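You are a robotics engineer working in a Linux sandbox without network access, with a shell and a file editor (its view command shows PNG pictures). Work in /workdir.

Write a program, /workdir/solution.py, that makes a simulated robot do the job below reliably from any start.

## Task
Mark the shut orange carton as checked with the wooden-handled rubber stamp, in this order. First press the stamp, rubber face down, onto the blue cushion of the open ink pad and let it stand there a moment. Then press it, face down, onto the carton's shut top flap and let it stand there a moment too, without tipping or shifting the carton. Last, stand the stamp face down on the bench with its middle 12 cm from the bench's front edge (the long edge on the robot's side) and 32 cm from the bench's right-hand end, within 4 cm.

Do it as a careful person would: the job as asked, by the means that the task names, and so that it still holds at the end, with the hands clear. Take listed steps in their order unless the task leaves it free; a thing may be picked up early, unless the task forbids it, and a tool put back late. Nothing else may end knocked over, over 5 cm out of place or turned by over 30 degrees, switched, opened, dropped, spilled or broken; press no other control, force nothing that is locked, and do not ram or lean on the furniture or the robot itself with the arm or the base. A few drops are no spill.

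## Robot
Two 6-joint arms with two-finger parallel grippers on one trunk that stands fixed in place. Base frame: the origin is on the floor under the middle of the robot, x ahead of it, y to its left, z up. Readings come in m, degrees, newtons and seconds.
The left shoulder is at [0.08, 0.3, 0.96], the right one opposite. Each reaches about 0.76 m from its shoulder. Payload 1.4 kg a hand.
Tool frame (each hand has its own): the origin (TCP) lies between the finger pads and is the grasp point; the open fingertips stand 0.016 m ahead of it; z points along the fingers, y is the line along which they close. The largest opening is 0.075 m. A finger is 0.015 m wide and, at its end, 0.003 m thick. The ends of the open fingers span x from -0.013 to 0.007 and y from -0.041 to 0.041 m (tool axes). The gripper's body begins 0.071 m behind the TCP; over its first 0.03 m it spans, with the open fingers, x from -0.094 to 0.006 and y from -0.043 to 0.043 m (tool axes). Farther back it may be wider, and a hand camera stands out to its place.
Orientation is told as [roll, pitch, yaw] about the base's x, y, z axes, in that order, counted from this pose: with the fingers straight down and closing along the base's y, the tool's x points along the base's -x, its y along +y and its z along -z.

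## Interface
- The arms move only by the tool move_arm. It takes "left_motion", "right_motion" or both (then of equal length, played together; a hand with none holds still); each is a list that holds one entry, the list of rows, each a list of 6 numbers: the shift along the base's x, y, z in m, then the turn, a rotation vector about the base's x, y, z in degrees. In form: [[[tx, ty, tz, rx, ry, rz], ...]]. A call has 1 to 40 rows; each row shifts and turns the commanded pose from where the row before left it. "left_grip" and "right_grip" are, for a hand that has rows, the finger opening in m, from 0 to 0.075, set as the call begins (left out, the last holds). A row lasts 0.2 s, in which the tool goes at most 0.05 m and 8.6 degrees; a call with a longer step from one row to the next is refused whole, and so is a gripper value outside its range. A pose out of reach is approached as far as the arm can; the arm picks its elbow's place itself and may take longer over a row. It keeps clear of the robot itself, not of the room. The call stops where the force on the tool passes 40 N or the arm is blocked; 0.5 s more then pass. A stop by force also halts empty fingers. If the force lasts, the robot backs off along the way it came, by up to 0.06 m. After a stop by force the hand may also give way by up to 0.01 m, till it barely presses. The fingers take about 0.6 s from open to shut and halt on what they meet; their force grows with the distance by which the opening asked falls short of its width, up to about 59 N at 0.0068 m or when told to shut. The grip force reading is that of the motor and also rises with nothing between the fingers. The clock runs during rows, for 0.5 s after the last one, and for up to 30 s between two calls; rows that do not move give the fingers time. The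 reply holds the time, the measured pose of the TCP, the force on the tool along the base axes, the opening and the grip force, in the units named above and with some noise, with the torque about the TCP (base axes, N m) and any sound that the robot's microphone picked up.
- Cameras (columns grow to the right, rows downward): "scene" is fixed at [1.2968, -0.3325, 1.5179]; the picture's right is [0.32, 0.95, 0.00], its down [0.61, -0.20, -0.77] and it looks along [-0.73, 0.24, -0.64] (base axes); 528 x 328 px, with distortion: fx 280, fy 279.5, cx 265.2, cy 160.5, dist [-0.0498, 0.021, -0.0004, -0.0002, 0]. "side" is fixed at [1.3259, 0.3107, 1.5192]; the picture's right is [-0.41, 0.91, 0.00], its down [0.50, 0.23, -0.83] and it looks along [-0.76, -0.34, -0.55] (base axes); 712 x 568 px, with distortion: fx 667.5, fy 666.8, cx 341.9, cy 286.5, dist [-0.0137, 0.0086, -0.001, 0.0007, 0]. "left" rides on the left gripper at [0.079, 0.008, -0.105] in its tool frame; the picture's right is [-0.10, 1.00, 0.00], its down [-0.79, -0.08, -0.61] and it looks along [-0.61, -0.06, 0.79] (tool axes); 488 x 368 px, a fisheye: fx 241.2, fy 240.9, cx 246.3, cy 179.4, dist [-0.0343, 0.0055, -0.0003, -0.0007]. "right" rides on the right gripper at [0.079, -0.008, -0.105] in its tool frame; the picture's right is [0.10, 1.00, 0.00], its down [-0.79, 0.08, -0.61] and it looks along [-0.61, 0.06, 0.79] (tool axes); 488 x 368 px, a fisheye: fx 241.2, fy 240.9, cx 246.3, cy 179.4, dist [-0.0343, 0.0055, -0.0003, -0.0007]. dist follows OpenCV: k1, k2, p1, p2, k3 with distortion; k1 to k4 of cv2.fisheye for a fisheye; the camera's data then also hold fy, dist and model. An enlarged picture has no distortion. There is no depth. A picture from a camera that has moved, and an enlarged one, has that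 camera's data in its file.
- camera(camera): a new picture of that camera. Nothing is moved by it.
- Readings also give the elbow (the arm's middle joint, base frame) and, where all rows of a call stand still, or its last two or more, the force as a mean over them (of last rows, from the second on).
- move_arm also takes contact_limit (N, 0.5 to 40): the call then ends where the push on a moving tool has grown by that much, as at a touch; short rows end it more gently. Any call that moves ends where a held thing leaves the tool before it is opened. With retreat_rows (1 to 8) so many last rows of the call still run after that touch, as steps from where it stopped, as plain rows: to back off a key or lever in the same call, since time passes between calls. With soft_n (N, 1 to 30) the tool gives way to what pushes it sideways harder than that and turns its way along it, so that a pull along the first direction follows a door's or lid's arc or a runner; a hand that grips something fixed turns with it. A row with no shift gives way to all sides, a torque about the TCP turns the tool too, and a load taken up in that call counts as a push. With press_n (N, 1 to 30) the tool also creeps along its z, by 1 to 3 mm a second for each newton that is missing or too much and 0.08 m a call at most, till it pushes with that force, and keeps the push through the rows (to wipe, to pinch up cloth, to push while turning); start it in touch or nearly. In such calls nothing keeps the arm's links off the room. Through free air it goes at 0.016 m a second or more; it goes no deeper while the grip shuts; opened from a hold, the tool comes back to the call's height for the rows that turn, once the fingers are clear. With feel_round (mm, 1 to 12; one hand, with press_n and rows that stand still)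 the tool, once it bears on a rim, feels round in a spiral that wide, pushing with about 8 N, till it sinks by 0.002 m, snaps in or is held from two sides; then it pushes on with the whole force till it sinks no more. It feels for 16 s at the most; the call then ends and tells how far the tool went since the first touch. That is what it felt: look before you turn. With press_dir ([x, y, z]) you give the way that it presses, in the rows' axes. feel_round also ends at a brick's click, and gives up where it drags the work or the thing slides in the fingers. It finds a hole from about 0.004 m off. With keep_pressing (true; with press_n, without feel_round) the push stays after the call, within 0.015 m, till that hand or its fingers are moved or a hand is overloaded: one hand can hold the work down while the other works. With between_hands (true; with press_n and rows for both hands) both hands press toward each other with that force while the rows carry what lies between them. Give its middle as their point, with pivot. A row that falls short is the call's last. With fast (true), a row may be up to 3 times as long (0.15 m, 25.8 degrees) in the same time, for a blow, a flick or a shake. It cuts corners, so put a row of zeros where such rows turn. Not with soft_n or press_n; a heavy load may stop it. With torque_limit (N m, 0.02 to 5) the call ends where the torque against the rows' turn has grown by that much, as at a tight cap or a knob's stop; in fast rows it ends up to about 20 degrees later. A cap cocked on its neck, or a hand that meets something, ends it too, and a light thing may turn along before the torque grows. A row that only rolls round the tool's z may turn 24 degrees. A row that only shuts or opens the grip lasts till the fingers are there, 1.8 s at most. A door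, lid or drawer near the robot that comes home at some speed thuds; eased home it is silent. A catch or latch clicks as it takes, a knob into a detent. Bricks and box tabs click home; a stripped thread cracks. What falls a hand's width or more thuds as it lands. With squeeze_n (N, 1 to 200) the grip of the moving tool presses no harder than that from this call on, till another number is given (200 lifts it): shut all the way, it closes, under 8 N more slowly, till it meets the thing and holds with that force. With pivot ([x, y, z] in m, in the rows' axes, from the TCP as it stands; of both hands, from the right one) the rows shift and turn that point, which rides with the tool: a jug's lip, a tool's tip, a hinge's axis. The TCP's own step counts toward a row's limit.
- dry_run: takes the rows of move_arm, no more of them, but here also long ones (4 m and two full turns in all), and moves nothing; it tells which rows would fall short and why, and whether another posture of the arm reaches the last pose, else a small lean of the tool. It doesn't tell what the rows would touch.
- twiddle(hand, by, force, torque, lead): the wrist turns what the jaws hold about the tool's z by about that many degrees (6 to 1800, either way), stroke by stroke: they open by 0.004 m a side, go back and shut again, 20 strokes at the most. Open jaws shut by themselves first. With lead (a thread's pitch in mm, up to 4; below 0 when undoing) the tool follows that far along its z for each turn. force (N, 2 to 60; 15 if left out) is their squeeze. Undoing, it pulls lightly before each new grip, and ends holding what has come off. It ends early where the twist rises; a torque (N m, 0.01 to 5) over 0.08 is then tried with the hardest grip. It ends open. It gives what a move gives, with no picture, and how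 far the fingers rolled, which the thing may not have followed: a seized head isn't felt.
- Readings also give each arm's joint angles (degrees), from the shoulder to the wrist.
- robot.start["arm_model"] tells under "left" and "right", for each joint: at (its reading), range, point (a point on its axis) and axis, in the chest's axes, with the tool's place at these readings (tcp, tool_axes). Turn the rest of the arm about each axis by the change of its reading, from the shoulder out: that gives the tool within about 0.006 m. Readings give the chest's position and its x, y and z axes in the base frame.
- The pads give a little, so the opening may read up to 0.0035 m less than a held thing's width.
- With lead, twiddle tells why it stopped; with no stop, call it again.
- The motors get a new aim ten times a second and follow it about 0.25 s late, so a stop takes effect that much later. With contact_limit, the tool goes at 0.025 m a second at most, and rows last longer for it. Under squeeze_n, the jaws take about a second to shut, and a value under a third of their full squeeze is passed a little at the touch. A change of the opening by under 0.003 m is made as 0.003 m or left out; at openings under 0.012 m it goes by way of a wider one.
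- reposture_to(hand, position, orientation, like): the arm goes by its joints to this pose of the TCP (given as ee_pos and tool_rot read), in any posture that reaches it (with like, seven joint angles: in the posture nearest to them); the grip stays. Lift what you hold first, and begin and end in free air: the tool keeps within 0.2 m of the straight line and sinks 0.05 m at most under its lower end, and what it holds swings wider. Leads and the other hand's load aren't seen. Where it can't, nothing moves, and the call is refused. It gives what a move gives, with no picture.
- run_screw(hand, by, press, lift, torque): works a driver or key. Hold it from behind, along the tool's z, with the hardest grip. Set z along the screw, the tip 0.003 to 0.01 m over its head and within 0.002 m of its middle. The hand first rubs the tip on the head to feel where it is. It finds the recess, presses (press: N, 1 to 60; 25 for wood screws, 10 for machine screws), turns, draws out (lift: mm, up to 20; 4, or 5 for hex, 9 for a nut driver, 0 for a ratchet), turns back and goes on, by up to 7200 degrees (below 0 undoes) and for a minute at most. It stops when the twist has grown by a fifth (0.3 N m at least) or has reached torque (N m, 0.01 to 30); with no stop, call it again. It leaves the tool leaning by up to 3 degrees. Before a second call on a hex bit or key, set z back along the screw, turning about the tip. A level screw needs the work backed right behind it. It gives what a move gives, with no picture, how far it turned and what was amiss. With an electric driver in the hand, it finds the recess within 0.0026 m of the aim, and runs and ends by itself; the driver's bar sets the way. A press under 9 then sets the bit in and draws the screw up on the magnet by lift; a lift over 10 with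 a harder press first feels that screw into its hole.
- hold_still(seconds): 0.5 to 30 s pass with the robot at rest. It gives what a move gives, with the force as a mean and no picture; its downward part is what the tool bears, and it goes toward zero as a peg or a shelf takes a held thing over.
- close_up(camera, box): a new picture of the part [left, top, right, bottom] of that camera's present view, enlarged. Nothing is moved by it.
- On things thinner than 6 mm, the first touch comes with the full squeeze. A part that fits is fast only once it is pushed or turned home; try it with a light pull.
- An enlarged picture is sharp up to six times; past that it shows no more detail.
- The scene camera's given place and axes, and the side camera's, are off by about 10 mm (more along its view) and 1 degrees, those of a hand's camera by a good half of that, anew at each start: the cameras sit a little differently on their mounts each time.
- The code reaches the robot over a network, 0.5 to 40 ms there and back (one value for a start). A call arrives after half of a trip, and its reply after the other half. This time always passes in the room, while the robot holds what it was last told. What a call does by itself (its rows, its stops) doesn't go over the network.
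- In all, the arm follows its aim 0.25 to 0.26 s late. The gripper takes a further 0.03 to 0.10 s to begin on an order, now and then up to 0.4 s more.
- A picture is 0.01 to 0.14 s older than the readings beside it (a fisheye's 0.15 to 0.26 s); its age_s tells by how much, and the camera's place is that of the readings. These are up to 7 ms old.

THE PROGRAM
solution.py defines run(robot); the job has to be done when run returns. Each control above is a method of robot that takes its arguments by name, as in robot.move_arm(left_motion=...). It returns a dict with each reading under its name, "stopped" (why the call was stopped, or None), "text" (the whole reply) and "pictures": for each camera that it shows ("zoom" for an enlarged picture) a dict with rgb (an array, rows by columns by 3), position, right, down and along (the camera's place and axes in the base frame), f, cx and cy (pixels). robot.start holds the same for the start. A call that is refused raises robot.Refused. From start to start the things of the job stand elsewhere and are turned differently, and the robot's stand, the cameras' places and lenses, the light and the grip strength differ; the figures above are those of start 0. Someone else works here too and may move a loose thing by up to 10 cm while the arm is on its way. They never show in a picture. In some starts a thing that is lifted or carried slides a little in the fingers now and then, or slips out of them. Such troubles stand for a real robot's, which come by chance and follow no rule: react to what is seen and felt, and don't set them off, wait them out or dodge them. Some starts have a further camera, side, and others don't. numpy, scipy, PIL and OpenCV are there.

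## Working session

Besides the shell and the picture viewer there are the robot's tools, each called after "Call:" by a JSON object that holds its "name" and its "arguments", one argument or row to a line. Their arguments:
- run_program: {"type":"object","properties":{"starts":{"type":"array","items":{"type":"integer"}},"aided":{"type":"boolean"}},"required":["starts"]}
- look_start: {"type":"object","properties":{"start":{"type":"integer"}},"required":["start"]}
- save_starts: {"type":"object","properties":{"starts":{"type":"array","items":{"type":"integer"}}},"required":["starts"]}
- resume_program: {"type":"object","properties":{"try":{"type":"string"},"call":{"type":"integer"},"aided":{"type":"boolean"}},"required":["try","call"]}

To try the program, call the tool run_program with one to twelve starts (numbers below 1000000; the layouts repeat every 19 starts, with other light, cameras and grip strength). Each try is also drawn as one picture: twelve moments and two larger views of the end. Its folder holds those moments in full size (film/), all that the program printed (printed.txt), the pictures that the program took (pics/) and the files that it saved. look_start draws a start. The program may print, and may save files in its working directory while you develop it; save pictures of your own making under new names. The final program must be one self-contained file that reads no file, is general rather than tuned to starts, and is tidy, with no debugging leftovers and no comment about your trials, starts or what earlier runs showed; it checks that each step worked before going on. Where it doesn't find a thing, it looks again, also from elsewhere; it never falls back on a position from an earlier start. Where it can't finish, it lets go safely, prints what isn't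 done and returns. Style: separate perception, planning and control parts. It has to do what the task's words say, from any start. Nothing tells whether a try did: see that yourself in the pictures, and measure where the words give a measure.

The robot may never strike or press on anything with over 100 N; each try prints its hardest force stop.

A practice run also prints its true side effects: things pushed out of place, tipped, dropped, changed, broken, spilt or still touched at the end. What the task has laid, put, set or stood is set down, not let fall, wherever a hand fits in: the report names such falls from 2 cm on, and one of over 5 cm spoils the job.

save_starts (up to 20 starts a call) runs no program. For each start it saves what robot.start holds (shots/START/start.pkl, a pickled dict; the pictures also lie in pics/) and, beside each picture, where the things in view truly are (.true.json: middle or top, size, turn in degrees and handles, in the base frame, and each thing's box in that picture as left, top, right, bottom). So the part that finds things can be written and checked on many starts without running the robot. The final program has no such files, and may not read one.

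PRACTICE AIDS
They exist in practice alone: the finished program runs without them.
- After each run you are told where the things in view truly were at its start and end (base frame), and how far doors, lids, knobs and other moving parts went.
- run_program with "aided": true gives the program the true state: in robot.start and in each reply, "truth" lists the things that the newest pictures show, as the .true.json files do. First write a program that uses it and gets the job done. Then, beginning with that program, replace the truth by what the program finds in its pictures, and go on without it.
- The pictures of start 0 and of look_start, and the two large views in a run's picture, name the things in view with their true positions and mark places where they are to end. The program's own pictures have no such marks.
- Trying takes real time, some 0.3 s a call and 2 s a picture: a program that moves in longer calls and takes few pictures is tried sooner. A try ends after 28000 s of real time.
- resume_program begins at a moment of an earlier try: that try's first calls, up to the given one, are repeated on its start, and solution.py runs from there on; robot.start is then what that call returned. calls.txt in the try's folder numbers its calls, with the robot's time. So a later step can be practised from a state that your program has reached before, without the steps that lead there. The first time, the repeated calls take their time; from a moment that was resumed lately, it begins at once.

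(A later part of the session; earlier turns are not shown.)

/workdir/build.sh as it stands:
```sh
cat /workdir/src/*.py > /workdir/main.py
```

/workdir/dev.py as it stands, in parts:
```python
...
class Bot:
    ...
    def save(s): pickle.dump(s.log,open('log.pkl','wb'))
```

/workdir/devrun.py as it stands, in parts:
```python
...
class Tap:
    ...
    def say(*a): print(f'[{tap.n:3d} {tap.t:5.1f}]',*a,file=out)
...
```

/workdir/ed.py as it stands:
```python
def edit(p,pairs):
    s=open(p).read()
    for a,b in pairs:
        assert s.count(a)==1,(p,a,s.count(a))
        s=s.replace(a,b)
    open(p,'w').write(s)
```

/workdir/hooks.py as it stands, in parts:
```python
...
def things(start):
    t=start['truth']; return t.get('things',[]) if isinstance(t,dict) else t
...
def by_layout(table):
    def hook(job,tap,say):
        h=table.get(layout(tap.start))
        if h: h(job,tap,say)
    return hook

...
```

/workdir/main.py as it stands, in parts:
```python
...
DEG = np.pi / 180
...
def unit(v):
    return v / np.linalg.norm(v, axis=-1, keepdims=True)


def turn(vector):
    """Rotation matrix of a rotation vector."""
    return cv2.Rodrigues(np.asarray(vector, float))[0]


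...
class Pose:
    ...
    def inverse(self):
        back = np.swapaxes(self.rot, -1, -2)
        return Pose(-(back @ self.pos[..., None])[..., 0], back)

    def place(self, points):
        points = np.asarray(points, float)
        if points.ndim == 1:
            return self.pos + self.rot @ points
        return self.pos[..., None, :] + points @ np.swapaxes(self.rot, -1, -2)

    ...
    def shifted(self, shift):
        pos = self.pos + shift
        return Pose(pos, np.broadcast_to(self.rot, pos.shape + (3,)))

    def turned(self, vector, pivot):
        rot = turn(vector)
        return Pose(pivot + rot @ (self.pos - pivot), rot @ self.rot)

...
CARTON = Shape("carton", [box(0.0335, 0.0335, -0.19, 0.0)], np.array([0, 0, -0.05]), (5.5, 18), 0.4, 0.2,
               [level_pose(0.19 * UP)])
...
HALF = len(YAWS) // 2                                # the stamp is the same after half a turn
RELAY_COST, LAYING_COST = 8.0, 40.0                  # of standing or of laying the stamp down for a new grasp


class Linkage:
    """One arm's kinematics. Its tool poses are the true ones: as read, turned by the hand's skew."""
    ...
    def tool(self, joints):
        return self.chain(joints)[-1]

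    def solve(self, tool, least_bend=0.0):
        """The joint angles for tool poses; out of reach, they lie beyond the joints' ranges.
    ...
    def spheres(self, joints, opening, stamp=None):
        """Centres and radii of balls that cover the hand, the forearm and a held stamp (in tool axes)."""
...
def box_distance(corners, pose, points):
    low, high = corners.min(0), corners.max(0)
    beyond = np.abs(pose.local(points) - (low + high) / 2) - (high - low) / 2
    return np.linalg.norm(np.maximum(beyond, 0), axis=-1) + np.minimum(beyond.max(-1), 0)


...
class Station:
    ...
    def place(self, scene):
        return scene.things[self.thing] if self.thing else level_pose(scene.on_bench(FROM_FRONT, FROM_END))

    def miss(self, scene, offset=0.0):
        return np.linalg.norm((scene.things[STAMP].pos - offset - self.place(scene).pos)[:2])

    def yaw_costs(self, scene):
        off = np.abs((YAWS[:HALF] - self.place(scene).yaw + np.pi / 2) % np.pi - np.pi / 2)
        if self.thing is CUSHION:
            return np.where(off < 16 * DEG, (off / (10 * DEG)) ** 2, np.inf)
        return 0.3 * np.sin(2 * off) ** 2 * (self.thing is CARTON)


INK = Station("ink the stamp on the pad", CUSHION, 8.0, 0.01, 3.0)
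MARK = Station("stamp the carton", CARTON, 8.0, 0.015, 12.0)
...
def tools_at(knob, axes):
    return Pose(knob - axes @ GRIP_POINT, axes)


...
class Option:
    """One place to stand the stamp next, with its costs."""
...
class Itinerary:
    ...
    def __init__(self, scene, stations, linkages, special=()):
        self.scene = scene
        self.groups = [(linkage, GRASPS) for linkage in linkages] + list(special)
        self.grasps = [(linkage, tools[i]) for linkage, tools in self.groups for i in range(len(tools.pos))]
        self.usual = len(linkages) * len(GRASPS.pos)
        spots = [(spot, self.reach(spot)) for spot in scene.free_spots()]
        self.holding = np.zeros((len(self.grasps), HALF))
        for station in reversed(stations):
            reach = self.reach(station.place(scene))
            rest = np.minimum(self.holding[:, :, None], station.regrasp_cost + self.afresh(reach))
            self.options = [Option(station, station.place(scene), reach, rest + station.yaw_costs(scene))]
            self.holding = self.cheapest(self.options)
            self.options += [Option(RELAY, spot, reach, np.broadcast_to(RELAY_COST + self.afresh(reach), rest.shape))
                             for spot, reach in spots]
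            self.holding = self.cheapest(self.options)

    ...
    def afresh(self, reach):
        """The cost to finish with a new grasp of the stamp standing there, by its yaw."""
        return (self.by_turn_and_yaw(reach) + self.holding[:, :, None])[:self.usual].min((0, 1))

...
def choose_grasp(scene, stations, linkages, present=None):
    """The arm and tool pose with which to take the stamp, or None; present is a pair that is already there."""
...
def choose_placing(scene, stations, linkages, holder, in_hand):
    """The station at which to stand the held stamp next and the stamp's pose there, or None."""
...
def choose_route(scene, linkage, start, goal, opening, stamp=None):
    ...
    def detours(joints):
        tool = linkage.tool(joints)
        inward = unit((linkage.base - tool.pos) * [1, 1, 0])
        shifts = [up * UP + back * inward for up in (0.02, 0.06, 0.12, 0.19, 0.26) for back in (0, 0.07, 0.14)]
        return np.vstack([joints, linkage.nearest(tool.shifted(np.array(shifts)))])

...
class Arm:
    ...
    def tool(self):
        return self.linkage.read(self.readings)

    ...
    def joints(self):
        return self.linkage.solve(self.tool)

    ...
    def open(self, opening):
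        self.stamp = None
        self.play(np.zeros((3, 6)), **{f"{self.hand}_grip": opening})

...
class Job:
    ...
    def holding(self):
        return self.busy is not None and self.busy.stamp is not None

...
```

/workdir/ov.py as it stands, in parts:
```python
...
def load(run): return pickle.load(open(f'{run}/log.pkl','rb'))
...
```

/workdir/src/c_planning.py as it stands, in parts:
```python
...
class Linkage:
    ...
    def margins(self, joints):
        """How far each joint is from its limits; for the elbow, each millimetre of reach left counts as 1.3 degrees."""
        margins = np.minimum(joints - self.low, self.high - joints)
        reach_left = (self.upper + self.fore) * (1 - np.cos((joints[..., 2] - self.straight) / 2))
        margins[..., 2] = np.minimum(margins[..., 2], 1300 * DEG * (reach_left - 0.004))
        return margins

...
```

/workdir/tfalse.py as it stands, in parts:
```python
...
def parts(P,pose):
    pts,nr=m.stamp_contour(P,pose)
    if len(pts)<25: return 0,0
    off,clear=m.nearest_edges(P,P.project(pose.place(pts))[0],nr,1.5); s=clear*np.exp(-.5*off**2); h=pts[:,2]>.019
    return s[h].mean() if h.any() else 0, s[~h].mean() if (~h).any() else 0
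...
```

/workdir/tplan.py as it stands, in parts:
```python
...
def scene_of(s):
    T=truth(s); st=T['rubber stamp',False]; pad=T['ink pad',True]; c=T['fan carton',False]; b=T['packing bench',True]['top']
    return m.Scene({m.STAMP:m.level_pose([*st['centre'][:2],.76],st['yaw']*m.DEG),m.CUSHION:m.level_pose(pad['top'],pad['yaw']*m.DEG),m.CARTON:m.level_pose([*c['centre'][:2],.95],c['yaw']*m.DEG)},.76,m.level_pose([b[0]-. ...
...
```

View /workdir/runs/023_start106/film.png

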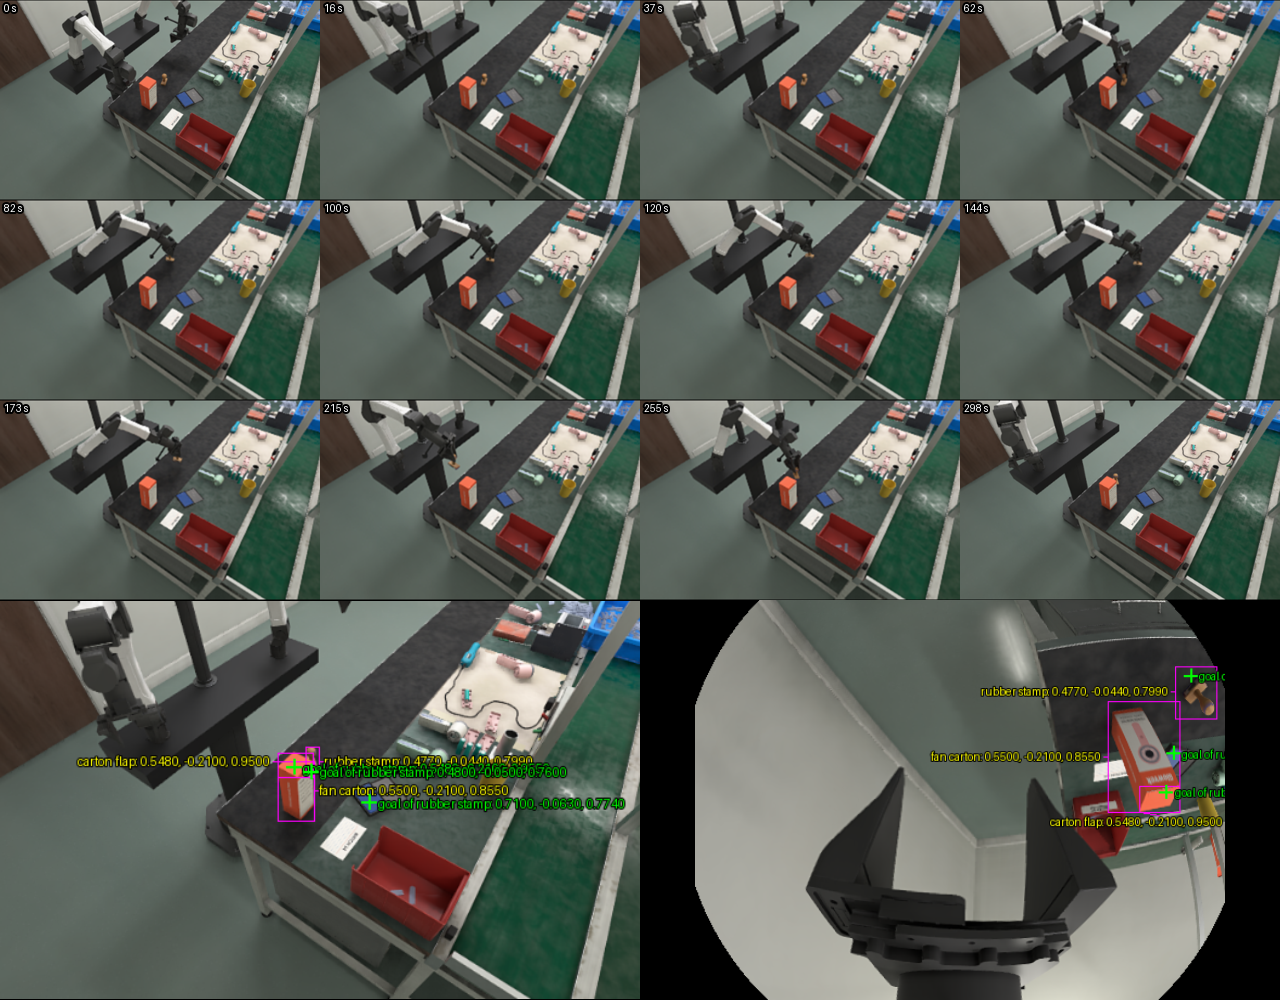

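View /workdir/runs/023_start108/film.png

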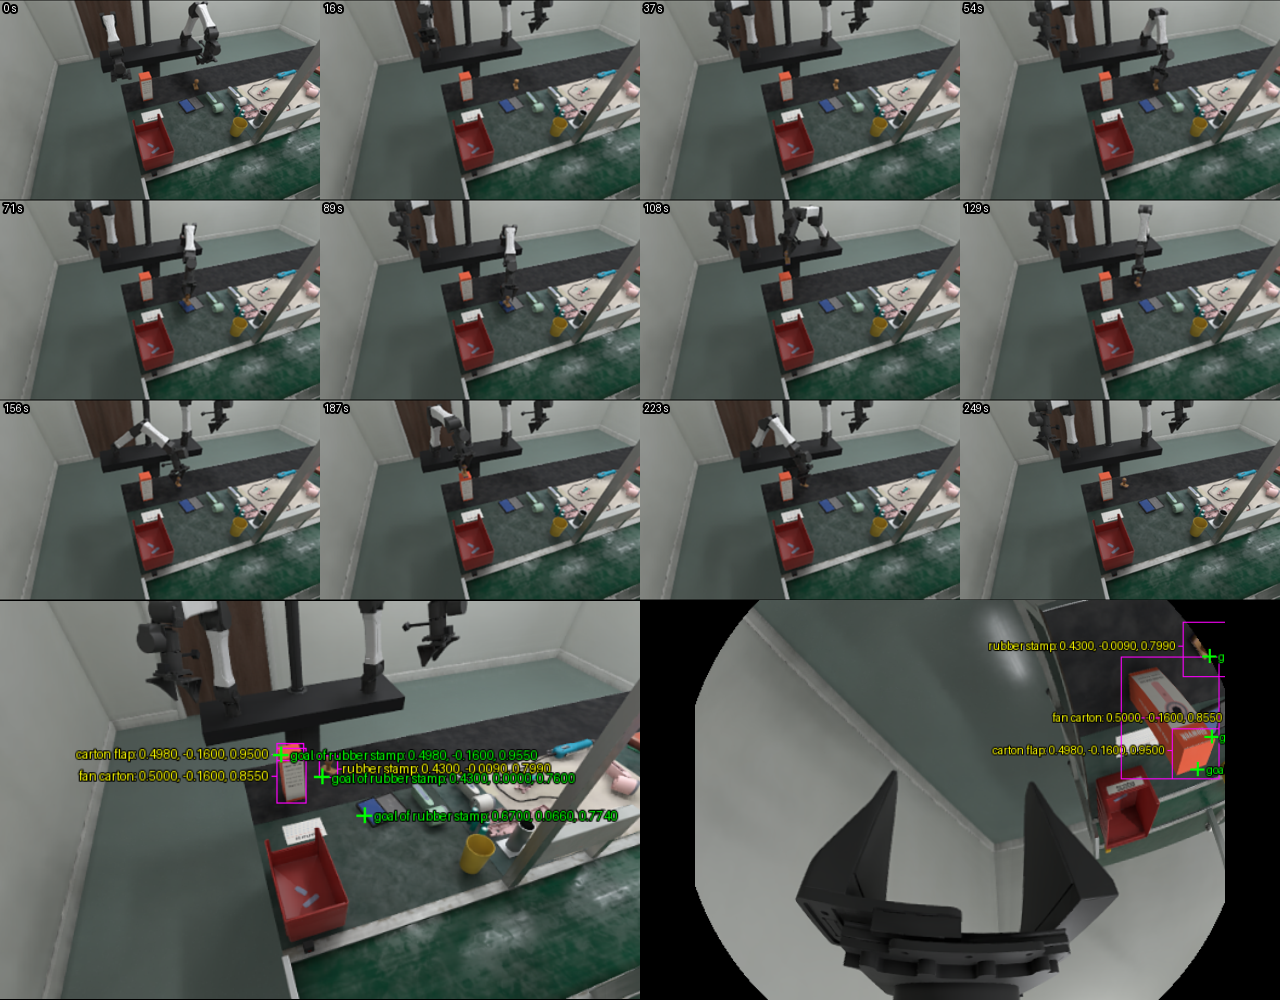

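```bash
cd /workdir && cat calls.py; ls runs/023_start106 runs/023_start106/film; head -c 1500 runs/023_start106/calls.txt; cat runs/023_start106/printed.txt
```

```text
import sys,pickle,numpy as np, main as m
np.set_printoptions(precision=1,suppress=True,linewidth=190)
D=pickle.load(open(f'{sys.argv[1]}/log.pkl','rb')); lo,hi=int(sys.argv[2]),int(sys.argv[3])
for n,(name,k,r) in enumerate(D['log'],1):
    if lo<=n<=hi:
        h='right' if 'right_motion' in k or k.get('hand')=='right' or (len(sys.argv)>4) else 'left'
        if h+'_ee_pos' not in r: print(n,name,k); continue
        rows=np.array(k.get(h+'_motion',[[[0]*6]])[0]); s=rows.sum(0)
        print(n,name,len(rows),1000*s[:3],s[3:],k.get(h+'_grip',''),'->',r['time_s'],1000*np.array(r[h+'_ee_pos']),r[h+'_tool_rot'],r[h+'_joint angles'],r[h+'_force'],r[h+'_gripper_width'],r['stopped'] or '')
runs/023_start106:
calls.txt
film
film.png
pics
printed.txt
solution.py

runs/023_start106/film:
00_0s.png
01_16s.png
02_37s.png
03_62s.png
04_82s.png
05_100s.png
06_120s.png
07_144s.png
08_173s.png
09_215s.png
10_255s.png
11_298s.png
1 2.2 s move_arm
2 5.5 s move_arm
3 5.6 s close_up
4 10.0 s move_arm
5 10.7 s reposture_to
6 12.8 s move_arm
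7 15.8 s move_arm
8 15.8 s close_up
9 19.0 s move_arm
10 19.8 s reposture_to
11 23.1 s move_arm
12 23.1 s camera
13 24.7 s move_arm
14 24.7 s camera
15 28.5 s move_arm
16 31.1 s move_arm
17 31.1 s camera
18 33.0 s move_arm
19 33.1 s camera
20 36.6 s move_arm
21 36.7 s close_up
22 36.9 s close_up
23 43.1 s close_up
24 48.7 s move_arm
25 48.8 s camera
26 50.8 s move_arm
27 50.8 s camera
28 53.4 s move_arm
29 54.4 s move_arm
30 54.4 s camera
31 55.7 s move_arm
32 56.9 s move_arm
33 57.9 s move_arm
34 58.8 s move_arm
35 62.1 s move_arm
36 64.1 s move_arm
37 64.1 s camera
38 65.1 s close_up
39 68.7 s move_arm
40 68.7 s camera
41 70.7 s move_arm
42 76.5 s move_arm
43 77.8 s move_arm
44 77.9 s camera
45 80.1 s move_arm
46 81.6 s move_arm
47 82.8 s move_arm
48 84.7 s move_arm
49 85.8 s move_arm
50 87.2 s move_arm
51 89.1 s move_arm
52 90.4 s move_arm
53 91.6 s move_arm
54 92.9 s move_arm
55 94.2 s move_arm
56 96.0 s move_arm
57 97.3 s move_arm
58 99.8 s hold_still
59 99.8 s camera
60 102.4 s move_arm
61 104.8 s move_arm
62 104.8 s close_up
63 106.2 s move_arm
64 106.3 s camera
65 108.2 s move_arm
66 108.2 s camera
67 110.8 s move_arm
68 111.7 s move_arm
69 112.9 s move_arm
70 112.9 s camera
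71 114.1 s move_arm
72 115.0 s move_arm
73 118.4 s move_arm
74 120.3 s move_arm
75 120.3 s camera
76 121.7 s close_up
77 126.5 s move_arm
78 126.5 s camera
79 128.5 s move_arm
80 133.6 s moSetback: the right arm can't reach far enough.
Setback: the right arm can't reach far enough.
The carton is stamped, and the stamp stands at its place.
```

```bash
cd /workdir && cut -c1-110 runs/023_start106/calls.txt | awk '{print}' | sed -n 30,150p | cut -c1-90 | paste - - | cut -c1-200
```

```text
30 54.4 s camera	31 55.7 s move_arm
32 56.9 s move_arm	33 57.9 s move_arm
34 58.8 s move_arm	35 62.1 s move_arm
36 64.1 s move_arm	37 64.1 s camera
38 65.1 s close_up	39 68.7 s move_arm
40 68.7 s camera	41 70.7 s move_arm
42 76.5 s move_arm	43 77.8 s move_arm
44 77.9 s camera	45 80.1 s move_arm
46 81.6 s move_arm	47 82.8 s move_arm
48 84.7 s move_arm	49 85.8 s move_arm
50 87.2 s move_arm	51 89.1 s move_arm
52 90.4 s move_arm	53 91.6 s move_arm
54 92.9 s move_arm	55 94.2 s move_arm
56 96.0 s move_arm	57 97.3 s move_arm
58 99.8 s hold_still	59 99.8 s camera
60 102.4 s move_arm	61 104.8 s move_arm
62 104.8 s close_up	63 106.2 s move_arm
64 106.3 s camera	65 108.2 s move_arm
66 108.2 s camera	67 110.8 s move_arm
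68 111.7 s move_arm	69 112.9 s move_arm
70 112.9 s camera	71 114.1 s move_arm
72 115.0 s move_arm	73 118.4 s move_arm
74 120.3 s move_arm	75 120.3 s camera
76 121.7 s close_up	77 126.5 s move_arm
78 126.5 s camera	79 128.5 s move_arm
80 133.6 s move_arm	81 135.0 s move_arm
82 135.0 s camera	83 136.7 s move_arm
84 138.0 s move_arm	85 139.3 s move_arm
86 140.9 s move_arm	87 142.0 s move_arm
88 143.1 s move_arm	89 144.5 s move_arm
90 145.6 s move_arm	91 147.3 s move_arm
92 148.7 s move_arm	93 151.2 s hold_still
94 151.2 s camera	95 153.5 s move_arm
96 155.9 s move_arm	97 155.9 s close_up
98 157.4 s move_arm	99 157.4 s camera
100 160.6 s move_arm	101 160.6 s camera
102 163.2 s move_arm	103 164.2 s move_arm
104 164.2 s camera	105 165.5 s move_arm
106 166.4 s move_arm	107 169.8 s move_arm
108 171.7 s move_arm	109 171.7 s camera
110 172.8 s close_up	111 177.0 s move_arm
112 177.0 s camera	113 180.1 s move_arm
114 180.1 s camera	115 181.8 s move_arm
116 182.8 s move_arm	117 183.9 s move_arm
118 185.8 s move_arm	119 187.0 s move_arm
120 188.1 s move_arm	121 189.5 s move_arm
122 190.8 s move_arm	123 192.5 s move_arm
124 195.1 s hold_still	125 197.4 s move_arm
126 199.1 s move_arm	127 201.7 s hold_still
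128 201.7 s camera	129 204.1 s move_arm
130 206.8 s move_arm	131 208.8 s move_arm
132 208.8 s camera	133 209.8 s close_up
134 215.0 s move_arm	135 215.0 s camera
136 217.9 s move_arm	137 217.9 s camera
138 219.5 s move_arm	139 219.5 s camera
140 221.4 s move_arm	141 222.8 s move_arm
142 223.7 s move_arm	143 225.4 s move_arm
144 226.6 s move_arm	145 227.9 s move_arm
146 229.2 s move_arm	147 231.4 s move_arm
148 233.9 s hold_still	149 236.4 s move_arm
150 237.8 s move_arm	
```

```bash
cd /workdir && ls runs/023_start106/pics | grep png | tr '\n' ' '; cat replay.py | head -40; cat runs/023_start106/pics/*_right.json | head -c 600
```

```text
000_left.png 000_right.png 000_scene.png 000_side.png 004_zoom.png 011_zoom.png 016_left.png 018_left.png 022_right.png 024_right.png 027_zoom.png 028_zoom.png 029_zoom.png 033_right.png 035_right.png 039_right.png 047_right.png 048_zoom.png 051_right.png 056_right.png 075_right.png 078_zoom.png 081_right.png 083_right.png 088_right.png 094_right.png 095_zoom.png 097_right.png 102_right.png 116_right.png 120_zoom.png 122_right.png 124_right.png 128_right.png 133_right.png 134_zoom.png 137_right.png 139_right.png 155_right.png 160_right.png 161_zoom.png 164_right.png 166_right.png 168_right.png 183_right.png 189_right.png 193_right.png 205_right.png 211_left.png 213_left.png 216_right.png 218_right.png 220_zoom.png 221_zoom.png """Replay a logged run through the present code up to call n."""
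import pickle,os,numpy as np, main as m
class Stop(BaseException): pass
class Refused(Exception): pass
class Mock:
    Refused=Refused
    def __init__(s,D,n): s.start=D['start']; s.log=D['log']; s.n=0; s.last=n
    def __getattr__(s,name):
        def f(**k):
            if s.n>=s.last: raise Stop
            nm,_,r=s.log[s.n]
            assert nm==name,(s.n+1,nm,name)
            s.n+=1; return r
        return f
def survey_at(run,first,last,holding=False):
    """a Job whose first survey is replayed, then the one that takes calls first..last"""
    D=pickle.load(open(f'runs/{run}/log.pkl','rb')); r=Mock(D,10**6); job=m.Job(r); job.prepare(); job.survey()
    if first:
        r.n=first-1
        for a in job.arms.values():
            a.readings=[x[2] for x in D['log'][:first-1] if 'left_ee_pos' in x[2]][-1]; a.aim=a.joints
        job.survey()
    return job,D
def job_at(run,n,hook=None):
    D=pickle.load(open(f'runs/{run}/log.pkl','rb')); r=Mock(D,n); job=m.Job(r)
    if hook: hook(job,r,print)
    try: job.run()
    except Stop: pass
    return job,D
{"position": [0.3175, -0.3077, 0.9889], "right": [-0.1072, 0.9942, -0.0064], "down": [0.786, 0.0887, 0.612], "along": [0.609, 0.0605, -0.7908], "f": 241.2, "cx": 246.3, "cy": 179.4, "fy": 240.9, "dist": [-0.0343, 0.0055, -0.0003, -0.0007], "model": "fisheye", "age_s": 0.188}{"position": [0.1973, -0.3261, 1.1488], "right": [-0.2568, 0.9659, -0.033], "down": [0.5673, 0.1783, 0.8039], "along": [0.7824, 0.1878, -0.5938], "f": 241.2, "cx": 246.3, "cy": 179.4, "fy": 240.9, "dist": [-0.0343, 0.0055, -0.0003, -0.0007], "model": "fisheye", "age_s": 0.193}{"position": [0.25, -0.2857, 1.1716], "right": [
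```

```bash
cd /workdir && python3 - <<'E'
from PIL import Image
fs=['051','056','075','097','102','137','139','155']
W=Image.new('RGB',(488*4,368*2))
for i,f in enumerate(fs):
    W.paste(Image.open(f'runs/023_start106/pics/{f}_right.png').convert('RGB'),(488*(i%4),368*(i//4)))
W.resize((1600,603)).save('/tmp/v106.png')
E
```

```text
(no output)
```

View /tmp/v106.png

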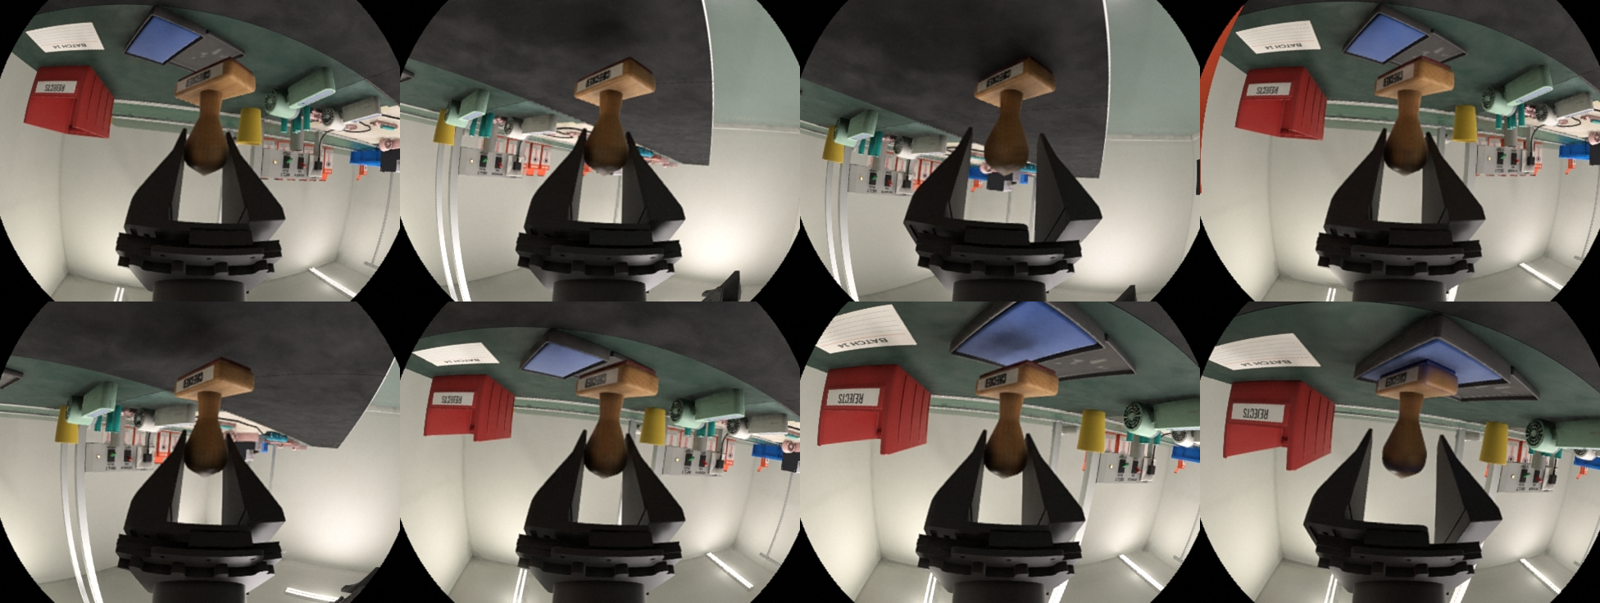

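```bash
cd /workdir && python3 - <<'E'
from PIL import Image
import glob
rows=[]
for r in ['023_start108','023_start104']:
    fs=sorted(glob.glob(f'runs/{r}/pics/*.png'))
    rows.append([fs[-1],fs[-2],fs[-3],fs[-5]])
W=Image.new('RGB',(1600,700))
for j,row in enumerate(rows):
    for i,f in enumerate(row):
        im=Image.open(f).convert('RGB'); im.thumbnail((400,350)); W.paste(im,(400*i,350*j))
W.save('/tmp/vend.png')
E
```

```text
(no output)
```

View /tmp/vend.png

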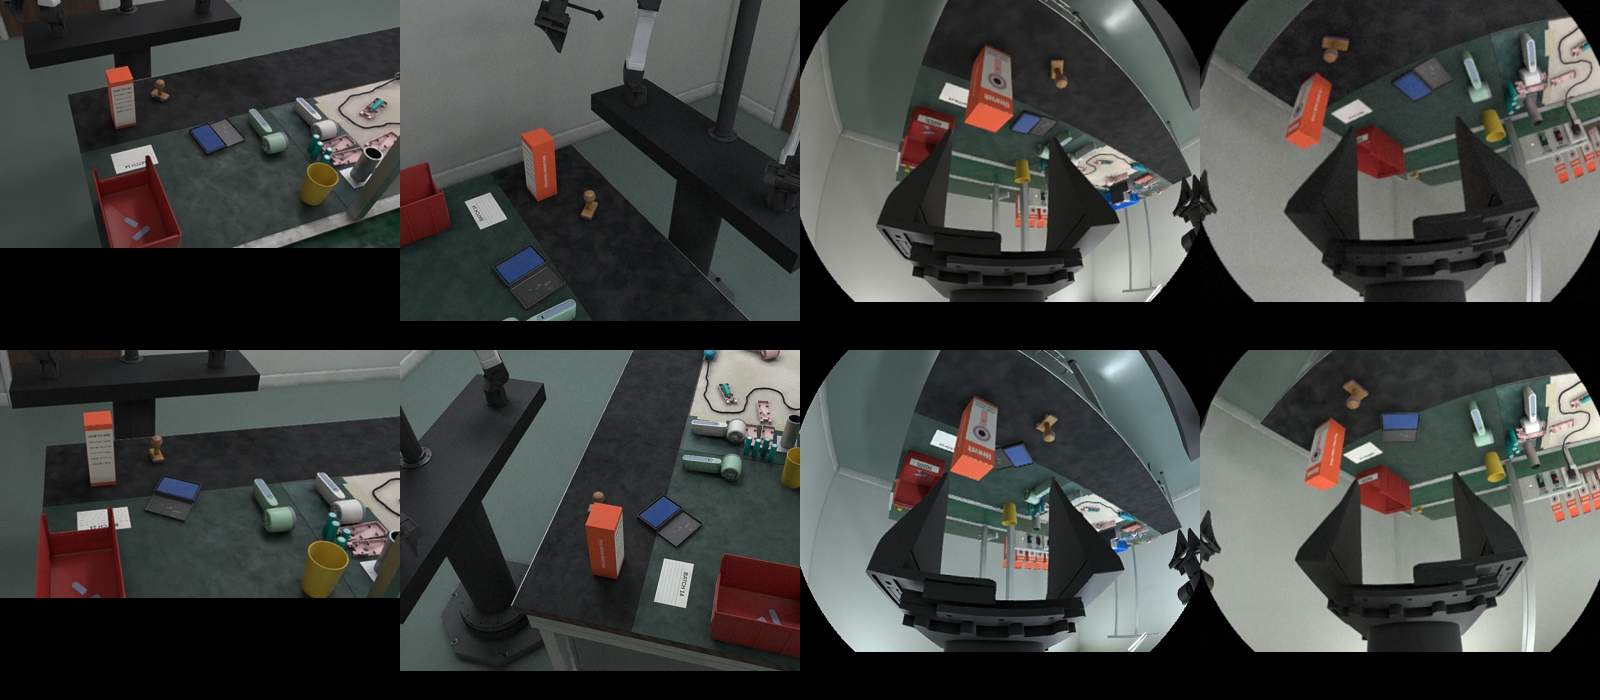

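```bash
cd /workdir && cat tplan2.py; cat ed.py; python3 - <<'E'
import glob,re,numpy as np
for f in sorted(glob.glob('runs/0[12]*/trace.txt')):
    out=[]
    hand=None
    for l in open(f):
        m=re.search(r"(grasp|placing).*'(left|right) tilt",l)
        if m: hand=m.group(2); first=True
        m=re.search(r"track (ink pad|carton) d \[(.*?)\]",l)
        if m and first:
            first=False; out.append(f"{hand[0]} {m.group(1)[:3]} {np.round(np.array(m.group(2).split(),float)).astype(int)}")
    if out and int(f[5:8])>=15: print(f[5:-10],*out[:2])
E
```

```text
import main as m, pickle, numpy as np, time, sys
from tplan import scene_of
np.set_printoptions(precision=0,suppress=True,linewidth=160)
lay=[int(a) for a in sys.argv[2:]] or range(19)
for s in lay:
  out=[]
  for rep in range(int(sys.argv[1])):
    rng=np.random.default_rng(rep+100*s)
    start=pickle.load(open(f'shots/{s}/start.pkl','rb')); Ls=[m.Linkage(start,h) for h in m.HANDS]
    for L in Ls: L.skew=m.turn(rng.normal(0,2.3*m.DEG,3))
    try: sc=scene_of(s)
    except KeyError: sc=scene_of(s+19)
    off=rng.normal(0,.004,3)
    sc.things={k:p.shifted(off) for k,p in sc.things.items()}; sc.height+=off[2]
    todo=[m.INK,m.MARK,m.PUT_AWAY]; present=None; txt=''; n=0; gap=1; mg=99
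    def note(L,t):
        global gap,mg
        q=L.solve(t); c,r=L.spheres(q,.075); g=(m.box_distance(m.CARTON.parts[0],sc.things[m.CARTON],c)-r); gap=min(gap,g[[0,1,2,-6,-5,-4,-3,-2,-1]].min()); mg=min(mg,L.margins(q).min()/m.DEG)
    while todo and n<8:
        n+=1; r=m.choose_grasp(sc,todo,Ls,present)
        if r is None: txt+='NOGRASP'; break
        L,t,c=r; note(L,t)
        if present is None or np.abs(t.rot-present[1].rot).max()>1e-6: txt+=f"{L.hand[0]}{np.degrees(np.arccos(-t.rot[2,2])):.0f}"
        ih=t.inverse()@sc.things.pop(m.STAMP); ih=ih.turned(rng.normal(0,1.2*m.DEG,3),m.GRIP_POINT).shifted(rng.normal(0,.0015,3)*[1,0,1])
        r=m.choose_placing(sc,todo,Ls,L,ih)
        if r is None: txt+='NOPLACE'; break
        stn,pose,c=r; t=pose@ih.inverse(); note(L,t); txt+={m.INK:'I',m.MARK:'M',m.PUT_AWAY:'P',m.RELAY:'-'}[stn]
        sc.things[m.STAMP]=pose; present=(L,m.tools_at(pose.place(m.KNOB),t.rot))
        if stn is todo[0]: todo.pop(0)
    out.append(f'{txt}(g{1000*gap:.0f} m{mg:.0f})')
  print(s,' '.join(out),flush=True)
def edit(p,pairs):
    s=open(p).read()
    for a,b in pairs:
        assert s.count(a)==1,(p,a,s.count(a))
        s=s.replace(a,b)
    open(p,'w').write(s)
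016_start45 l ink [  0 -10  -6] l car [5 2 2]
016_start55 l ink [-3 -2  2] l car [-1  0  7]
016_start56 l ink [ 2 -4  4] l car [  2 -10   3]
017_start12 l ink [-1 -4  4] l car [ -2 -13  11]
017_start3 l ink [ 1 -4 -6] l ink [-6  2 -3]
017_start7 l ink [  0 -10  -7] l car [4 5 2]
017_start9 r ink [2 1 1]
018_start9 r ink [2 1 1]
019_start10 l ink [-3 -4  6] l car [ -2 -12   4]
019_start13 l ink [ -1 -12  -4] l ink [1 2 1]
019_start16 l ink [ 7 -2 -4]
019_start3 l ink [-4 -8 -2] l ink [ 5  3 -3]
021_start100 l ink [-5 -9  5] l car [-5 -6 10]
022_start0 l ink [-2 -5 -3] l car [  1 -16  -7]
022_start1 l ink [-1 -1 -6] l car [ 7 -7 -6]
022_start16 l ink [ 6 -2 -4] l car [  3 -12  -6]
022_start2 r ink [11 -1 -9] r car [ -5 -19  -4]
022_start3 l ink [-24  21  -2] l car [ 4 -4  7]
022_start9 r ink [5 2 1]
024_start106 r ink [ 5 -7 -1] r car [-5 -5  4]
024_start107 l ink [ -6 -11   7] l car [ -8 -13  15]
024_start108 l ink [-1 -9  6] l car [-8 -7 12]
```

```bash
cd /workdir && cat > tplan3.py <<'E'
import main as m, pickle, numpy as np, time, sys
from tplan import scene_of
K=float(sys.argv[2])
def margins(self, joints):
    g = np.minimum(joints - self.low, self.high - joints)
    reach_left = (self.upper + self.fore) * (1 - np.cos((joints[..., 2] - self.straight) / 2))
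    g[..., 2] = np.minimum(g[..., 2], K * m.DEG * (reach_left - 0.004))
    return g
if K: m.Linkage.margins=margins
lay=[int(a) for a in sys.argv[3:]] or range(19)
tot=dict(fail=0,relay=0,wet=0,regrasp=0,none=0)
for s in lay:
  out=[]
  for rep in range(int(sys.argv[1])):
    rng=np.random.default_rng(rep+100*s)
    start=pickle.load(open(f'shots/{s}/start.pkl','rb')); Ls=[m.Linkage(start,h) for h in m.HANDS]
    for L in Ls: L.skew=m.turn(rng.normal(0,2.3*m.DEG,3))
    try: sc=scene_of(s)
    except KeyError: sc=scene_of(s+19)
    off=rng.normal([.004,0,0],.004,3)
    sc.things={k:p.shifted(off) for k,p in sc.things.items()}; sc.height+=off[2]
    true={k:p for k,p in sc.things.items()}
    own={'left':rng.normal([0,-.007,.003],[.004,.005,.007]),'right':rng.normal([.003,0,0],[.005,.005,.006])}
    todo=[m.INK,m.MARK,m.PUT_AWAY]; present=None; txt=''; n=0; gap=1; ih=None
    def note(L,t):
        global gap
        q=L.solve(t); c,r=L.spheres(q,.075); g=(m.box_distance(m.CARTON.parts[0],sc.things[m.CARTON],c)-r); gap=min(gap,g[[0,1,2,-6,-5,-4,-3,-2,-1]].min())
    while todo and n<12:
        n+=1
        if ih is None:
            r=m.choose_grasp(sc,todo,Ls,present)
            if r is None: txt+='NOGRASP'; tot['none']+=1; break
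            L,t,c=r; note(L,t)
            if present is None or np.abs(t.rot-present[1].rot).max()>1e-6: txt+=f"{L.hand[0]}{np.degrees(np.arccos(-t.rot[2,2])):.0f}"; tot['regrasp']+=present is not None
            ih=t.inverse()@sc.things.pop(m.STAMP); ih=ih.turned(rng.normal(0,1.2*m.DEG,3),m.GRIP_POINT).shifted(rng.normal(0,.0015,3)*[1,0,1])
        r=m.choose_placing(sc,todo,Ls,L,ih)
        if r is None: txt+='NOPLACE'; tot['none']+=1; break
        stn,pose,c=r
        if stn.thing:
            new=true[stn.thing].shifted(own[L.hand]); pose=pose.shifted(new.pos-sc.things[stn.thing].pos); sc.things[stn.thing]=new
        t=pose@ih.inverse()
        q=L.solve(t.shifted(np.outer([0,.025],m.UP)))
        if (q<L.low-2*m.DEG).any() or (q>L.high).any(): txt+='!'; tot['fail']+=1; continue
        note(L,t); txt+={m.INK:'I',m.MARK:'M',m.PUT_AWAY:'P',m.RELAY:'-'}[stn]
        tot['relay']+=stn is m.RELAY; tot['wet']+=stn is m.RELAY and todo[0] is m.MARK
        sc.things[m.STAMP]=pose; present=(L,m.tools_at(pose.place(m.KNOB),t.rot)); ih=None
        if stn is todo[0]: todo.pop(0)
    out.append(f'{txt}(g{1000*gap:.0f})')
  print(s,' '.join(out),flush=True)
print(K,tot)
E
(timeout 560 python3 tplan3.py 4 1300 > /tmp/p1300.txt 2>&1 &  timeout 560 python3 tplan3.py 4 750 > /tmp/p750.txt 2>&1; wait); cat /tmp/p1300.txt /tmp/p750.txt
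```

```text
0 l50IMP(g105) l50IMP(g106) l50IMP(g105) l50IMP(g106)
1 l55IMP(g91) l60I!-r40MP(g110) l50I-MP(g101) l60IMP(g80)
2 r55IMP(g76) r55IMP(g62) r60IMP(g55) r60IMP(g57)
3 l50IMP(g105) l50IMP(g100) l50IMP(g97) l50IMP(g101)
4 r60IMP(g18) r55IMP(g13) r60IMP(g13) r55IMP(g11)
5 l70-l70IMl60P(g74) l70IMl60P(g83) l70IMP(g76) l75-l75!NOPLACE(g136)
6 l65IMP(g90) l65IMP(g92) l65IMP(g88) l65IMP(g88)
7 l55I-MP(g90) l60IMP(g81) l60IMP(g85) l60IMP(g80)
8 l55IMP(g89) l60IMP(g86) l60IMP(g86) l60IMP(g84)
9 r50IMP(g41) r50IMP(g49) r50IMP(g52) l60IMP(g83)
10 l55IMP(g92) l55IMP(g88) l55I-l55MP(g87) l55IMP(g95)
11 r60IMP(g34) r55IMP(g44) r60IMP(g32) r55IMP(g39)
12 r60IMP(g78) r60IMP(g90) r55IMP(g66) r60IMP(g79)
13 l60IMP(g81) l60IMP(g79) l55IMP(g89) l55Il60MP(g83)
14 l55IMP(g92) l55IMP(g91) l60IMP(g81) l60IMP(g82)
15 l55IMP(g92) l55IMP(g93) l55I!-r40MP(g115) l55IMP(g89)
16 l50IMP(g98) l55IMP(g91) l50I!-l55MP(g92) l55IMP(g92)
17 l55IMP(g85) l55IMP(g95) l50IMP(g96) l50IMP(g94)
18 l55IMP(g89) l55IMP(g90) l55IMP(g87) l50I-l50MP(g95)
1300.0 {'fail': 4, 'relay': 9, 'wet': 7, 'regrasp': 10, 'none': 1}
0 l50IMP(g102) l50IMP(g104) l50IMP(g103) l50IMP(g103)
1 l60IMP(g85) l60IMP(g89) l55IMP(g93) l60IMP(g80)
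2 r60IMP(g71) r60IMP(g65) r60IMP(g55) r60IMP(g57)
3 l50IMP(g102) l50IMP(g98) l50IMP(g97) l50IMP(g101)
4 r60IMP(g18) r55IMP(g13) r60IMP(g13) r55IMP(g11)
5 l70-l70IMl60P(g74) l70IMl60P(g83) l70IMP(g76) l75-l75!NOPLACE(g136)
6 l65IMP(g90) l65IMP(g92) l65IMP(g88) l65IMP(g88)
7 l60IMP(g85) l60IMP(g81) l60IMP(g85) l60IMP(g79)
8 l60IMP(g82) l60IMP(g86) l60IMP(g86) l60IMP(g84)
9 r55IMP(g31) r55IMP(g36) r55IMP(g40) r60IMP(g48)
10 l55IMP(g90) l55IMP(g87) l60IMP(g87) l55IMP(g94)
11 r60IMP(g34) r55IMP(g35) r60IMP(g32) r60IMP(g30)
12 r60IMP(g69) r60IMP(g82) r60IMP(g65) r60IMP(g69)
13 l60IMP(g81) l60IMP(g79) l55IMP(g89) l60IMP(g88)
14 l55IMP(g92) l60IMP(g84) l60IMP(g81) l60IMP(g83)
15 l55IMP(g91) l55IMP(g93) l60IMP(g87) l60IMP(g83)
16 l55IMP(g91) l55IMP(g90) l55IMP(g92) l55IMP(g92)
17 l55IMP(g85) l55IMP(g93) l55IMP(g90) l55IMP(g87)
18 l55IMP(g89) l55IMP(g90) l55IMP(g87) l55IMP(g96)
750.0 {'fail': 1, 'relay': 2, 'wet': 0, 'regrasp': 4, 'none': 1}
```

```bash
cd /workdir && python3 - <<'E'
from ed import edit
edit('src/c_planning.py',[("each millimetre of reach left counts as 1.3 degrees","each centimetre of reach left counts as 7.5 degrees"),("1300 * DEG * (reach_left","750 * DEG * (reach_left")])
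E
sh build.sh; (timeout 560 python3 tplan3.py 30 0 5 > /tmp/pa.txt 2>&1 &  timeout 560 python3 tplan3.py 16 0 4 6 > /tmp/pb.txt 2>&1; wait); cat /tmp/pa.txt /tmp/pb.txt
```

```text
5 l70-l70IMl60P(g74) l70IMl60P(g83) l70IMP(g76) l75-l75!NOPLACE(g136) l70IMP(g75) l75IMr30P(g69) l70IMP(g72) l70IMP(g77) l70IMr40P(g70) l70IMP(g74) l75IMr30P(g68) l75IMr40P(g67) l75IMr40P(g69) l70!-l75IMr30P(g70) l70-l70IMP(g89) l70IMP(g74) l70IMP(g75) l70!-l70--l70-IMl60P(g82) l70IMP(g73) l70-l70IMP(g77) l70IMP(g74) l70IMP(g75) l70IMP(g76) l75!NOPLACE(g137) l70IMP(g77) l70IMr40P(g83) l70IMP(g76) l75--!-l75-l75IMP(g72) l70IMP(g77) l70IMP(g75)
0.0 {'fail': 5, 'relay': 13, 'wet': 0, 'regrasp': 19, 'none': 2}
4 r60IMP(g18) r55IMP(g13) r60IMP(g13) r55IMP(g11) r55IMP(g16) r60IMP(g20) r60IMP(g22) r55IMP(g23) r55IMP(g21) r55IMP(g13) r55IMP(g4) r55IMP(g20) r55IMP(g13) r50IMP(g16) r55IMP(g24) r55IMP(g23)
6 l65IMP(g90) l65IMP(g92) l65IMP(g88) l65IMP(g88) l65IMP(g76) l70IMP(g84) l60IMP(g87) l65IMP(g87) l65IMP(g91) l65IMP(g93) l65IMP(g91) l65IMP(g91) l65-l65IMP(g92) l65IMP(g92) l65IMP(g76) l65IMP(g82)
0.0 {'fail': 0, 'relay': 1, 'wet': 0, 'regrasp': 1, 'none': 0}
```

```bash
cd /workdir && python3 - <<'E'
from ed import edit
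edit('src/c_planning.py',[
("""RELAY_COST, LAYING_COST = 8.0, 40.0                  # of standing or of laying the stamp down for a new grasp
""","""RELAY_COST, LAYING_COST = 8.0, 40.0                  # of standing or of laying the stamp down for a new grasp
SHORT, SHORT_COST = 0.009, 1.5                       # at the end of its reach, an arm may stop so far short of a middle
"""),
("""    def miss(self, scene, offset=0.0):
""","""    def choices(self, scene, linkages):
        \"\"\"Its middle, and a place a little nearer to each arm, with their costs.\"\"\"
        place = self.place(scene)
        return [(place, 0.0)] + [(place.shifted(SHORT * linkage.inward(place)), SHORT_COST) for linkage in linkages]

    def miss(self, scene, offset=0.0):
"""),
("CUSHION, 8.0, 0.01, 3.0)","CUSHION, 8.0, 0.015, 3.0)"),
("""            reach = self.reach(station.place(scene))
            rest = np.minimum(self.holding[:, :, None], station.regrasp_cost + self.afresh(reach))
            self.options = [Option(station, station.place(scene), reach, rest + station.yaw_costs(scene))]
""","""            self.options = []
            for place, cost in station.choices(scene, linkages):
                reach = self.reach(place)
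                rest = np.minimum(self.holding[:, :, None], station.regrasp_cost + self.afresh(reach))
                self.options.append(Option(station, place, reach, cost + rest + station.yaw_costs(scene)))
"""),
("""    def margins(self, joints):
""","""    def inward(self, pose):
        \"\"\"The level direction from a pose to the shoulder.\"\"\"
        return unit((self.base - pose.pos) * [1, 1, 0])

    def margins(self, joints):
"""),
("""        inward = unit((linkage.base - tool.pos) * [1, 1, 0])
""","""        inward = linkage.inward(tool)
"""),
])
E
sh build.sh; awk 'length>120' main.py; sed -i "s/txt+={m.INK:'I',m.MARK:'M',m.PUT_AWAY:'P',m.RELAY:'-'}\[stn\]/txt+={m.INK:'I',m.MARK:'M',m.PUT_AWAY:'P',m.RELAY:'-'}[stn]+\"'\"*bool(stn is not m.RELAY and np.linalg.norm(pose.pos-stn.place(sc).pos)>.004)/" tplan3.py
(timeout 570 python3 tplan3.py 30 0 5 > /tmp/pa.txt 2>&1 &  timeout 570 python3 tplan3.py 3 0 > /tmp/pb.txt 2>&1; wait); cat /tmp/pa.txt /tmp/pb.txt
```

```text
5 l70I'MP(g77) l70I'MP(g79) l70I'MP(g76) l70-l70-l70!-l75I'Mr40P(g70) l70I'MP(g75) l70I'MP(g75) l70I'MP(g72) l65I'MP(g83) l70IMr40P(g70) l65I'MP(g81) l70I'MP(g74) l70I'MNOPLACE(g73) l70I'MP(g74) l65-l65I'MP(g81) l70I'MP(g79) l70I'MP(g74) l70I'MP(g75) l70I'MP(g75) l65I'MP(g87) l70I'MP(g78) l70I'MP(g74) l70I'MP(g75) l70I'MP(g76) l70-l70!-l75I'Mr40P(g71) l70I'MP(g77) l70I'MP(g75) l65I'MP(g83) l70-l70I'MP(g78) l65I'MP(g83) l65I'MP(g81)
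0.0 {'fail': 2, 'relay': 7, 'wet': 0, 'regrasp': 10, 'none': 1}
0 l50IMP(g102) l50IMP(g104) l50IMP(g103)
1 l60IMP(g85) l60I!M'P(g91) l55IMP(g93)
2 r60IMP(g71) r60IMP(g65) r60I'MP(g57)
3 l50IMP(g102) l50IMP(g98) l50IMP(g97)
4 r60IMP(g18) r55I'MP(g19) r60IMP(g13)
5 l70I'MP(g77) l70I'MP(g79) l70I'MP(g76)
6 l65I'MP(g90) l65I'MP(g92) l65I'MP(g85)
7 l60IMP(g85) l60IMP(g81) l60IMP(g85)
8 l60IMP(g82) l60IMP(g86) l60IMP(g86)
9 r55IMP(g31) r55IMP(g36) r55IMP(g40)
10 l55IMP(g90) l55IMP(g87) l60IMP(g87)
11 r60IMP(g34) r55IMP(g35) r60IMP(g32)
12 r60IMP(g69) r60IMP(g82) r60IMP(g65)
13 l60IMP(g81) l60IMP(g79) l55IMP(g89)
14 l55IMP(g92) l60IMP(g84) l60IMP(g81)
15 l55IMP(g91) l55IMP(g93) l60IMP(g87)
16 l55IMP(g91) l55IMP(g90) l55IMP(g92)
17 l55IMP(g85) l55IMP(g93) l55IMP(g90)
18 l55IMP(g89) l55IMP(g90) l55IMP(g87)
0.0 {'fail': 1, 'relay': 0, 'wet': 0, 'regrasp': 0, 'none': 0}
```

```bash
cd /workdir && cat >> hooks.py <<'E'

def no_placing(when):
    """the n-th choice of a placing finds none"""
    def hook(job,tap,say):
        f=m.choose_placing; st=dict(n=0)
        def g(*a):
            st['n']+=1
            if st['n']==when: say('NO PLACING'); return None
            return f(*a)
        m.choose_placing=g
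    return hook
E
cat > solution.py <<'E'
import sys; sys.path.insert(0,'/workdir')
import devrun, hooks
def run(robot): devrun.run(robot,hook=hooks.by_layout({5:hooks.no_placing(3),0:hooks.no_placing(1)}))
E
```

```text
(no output)
```

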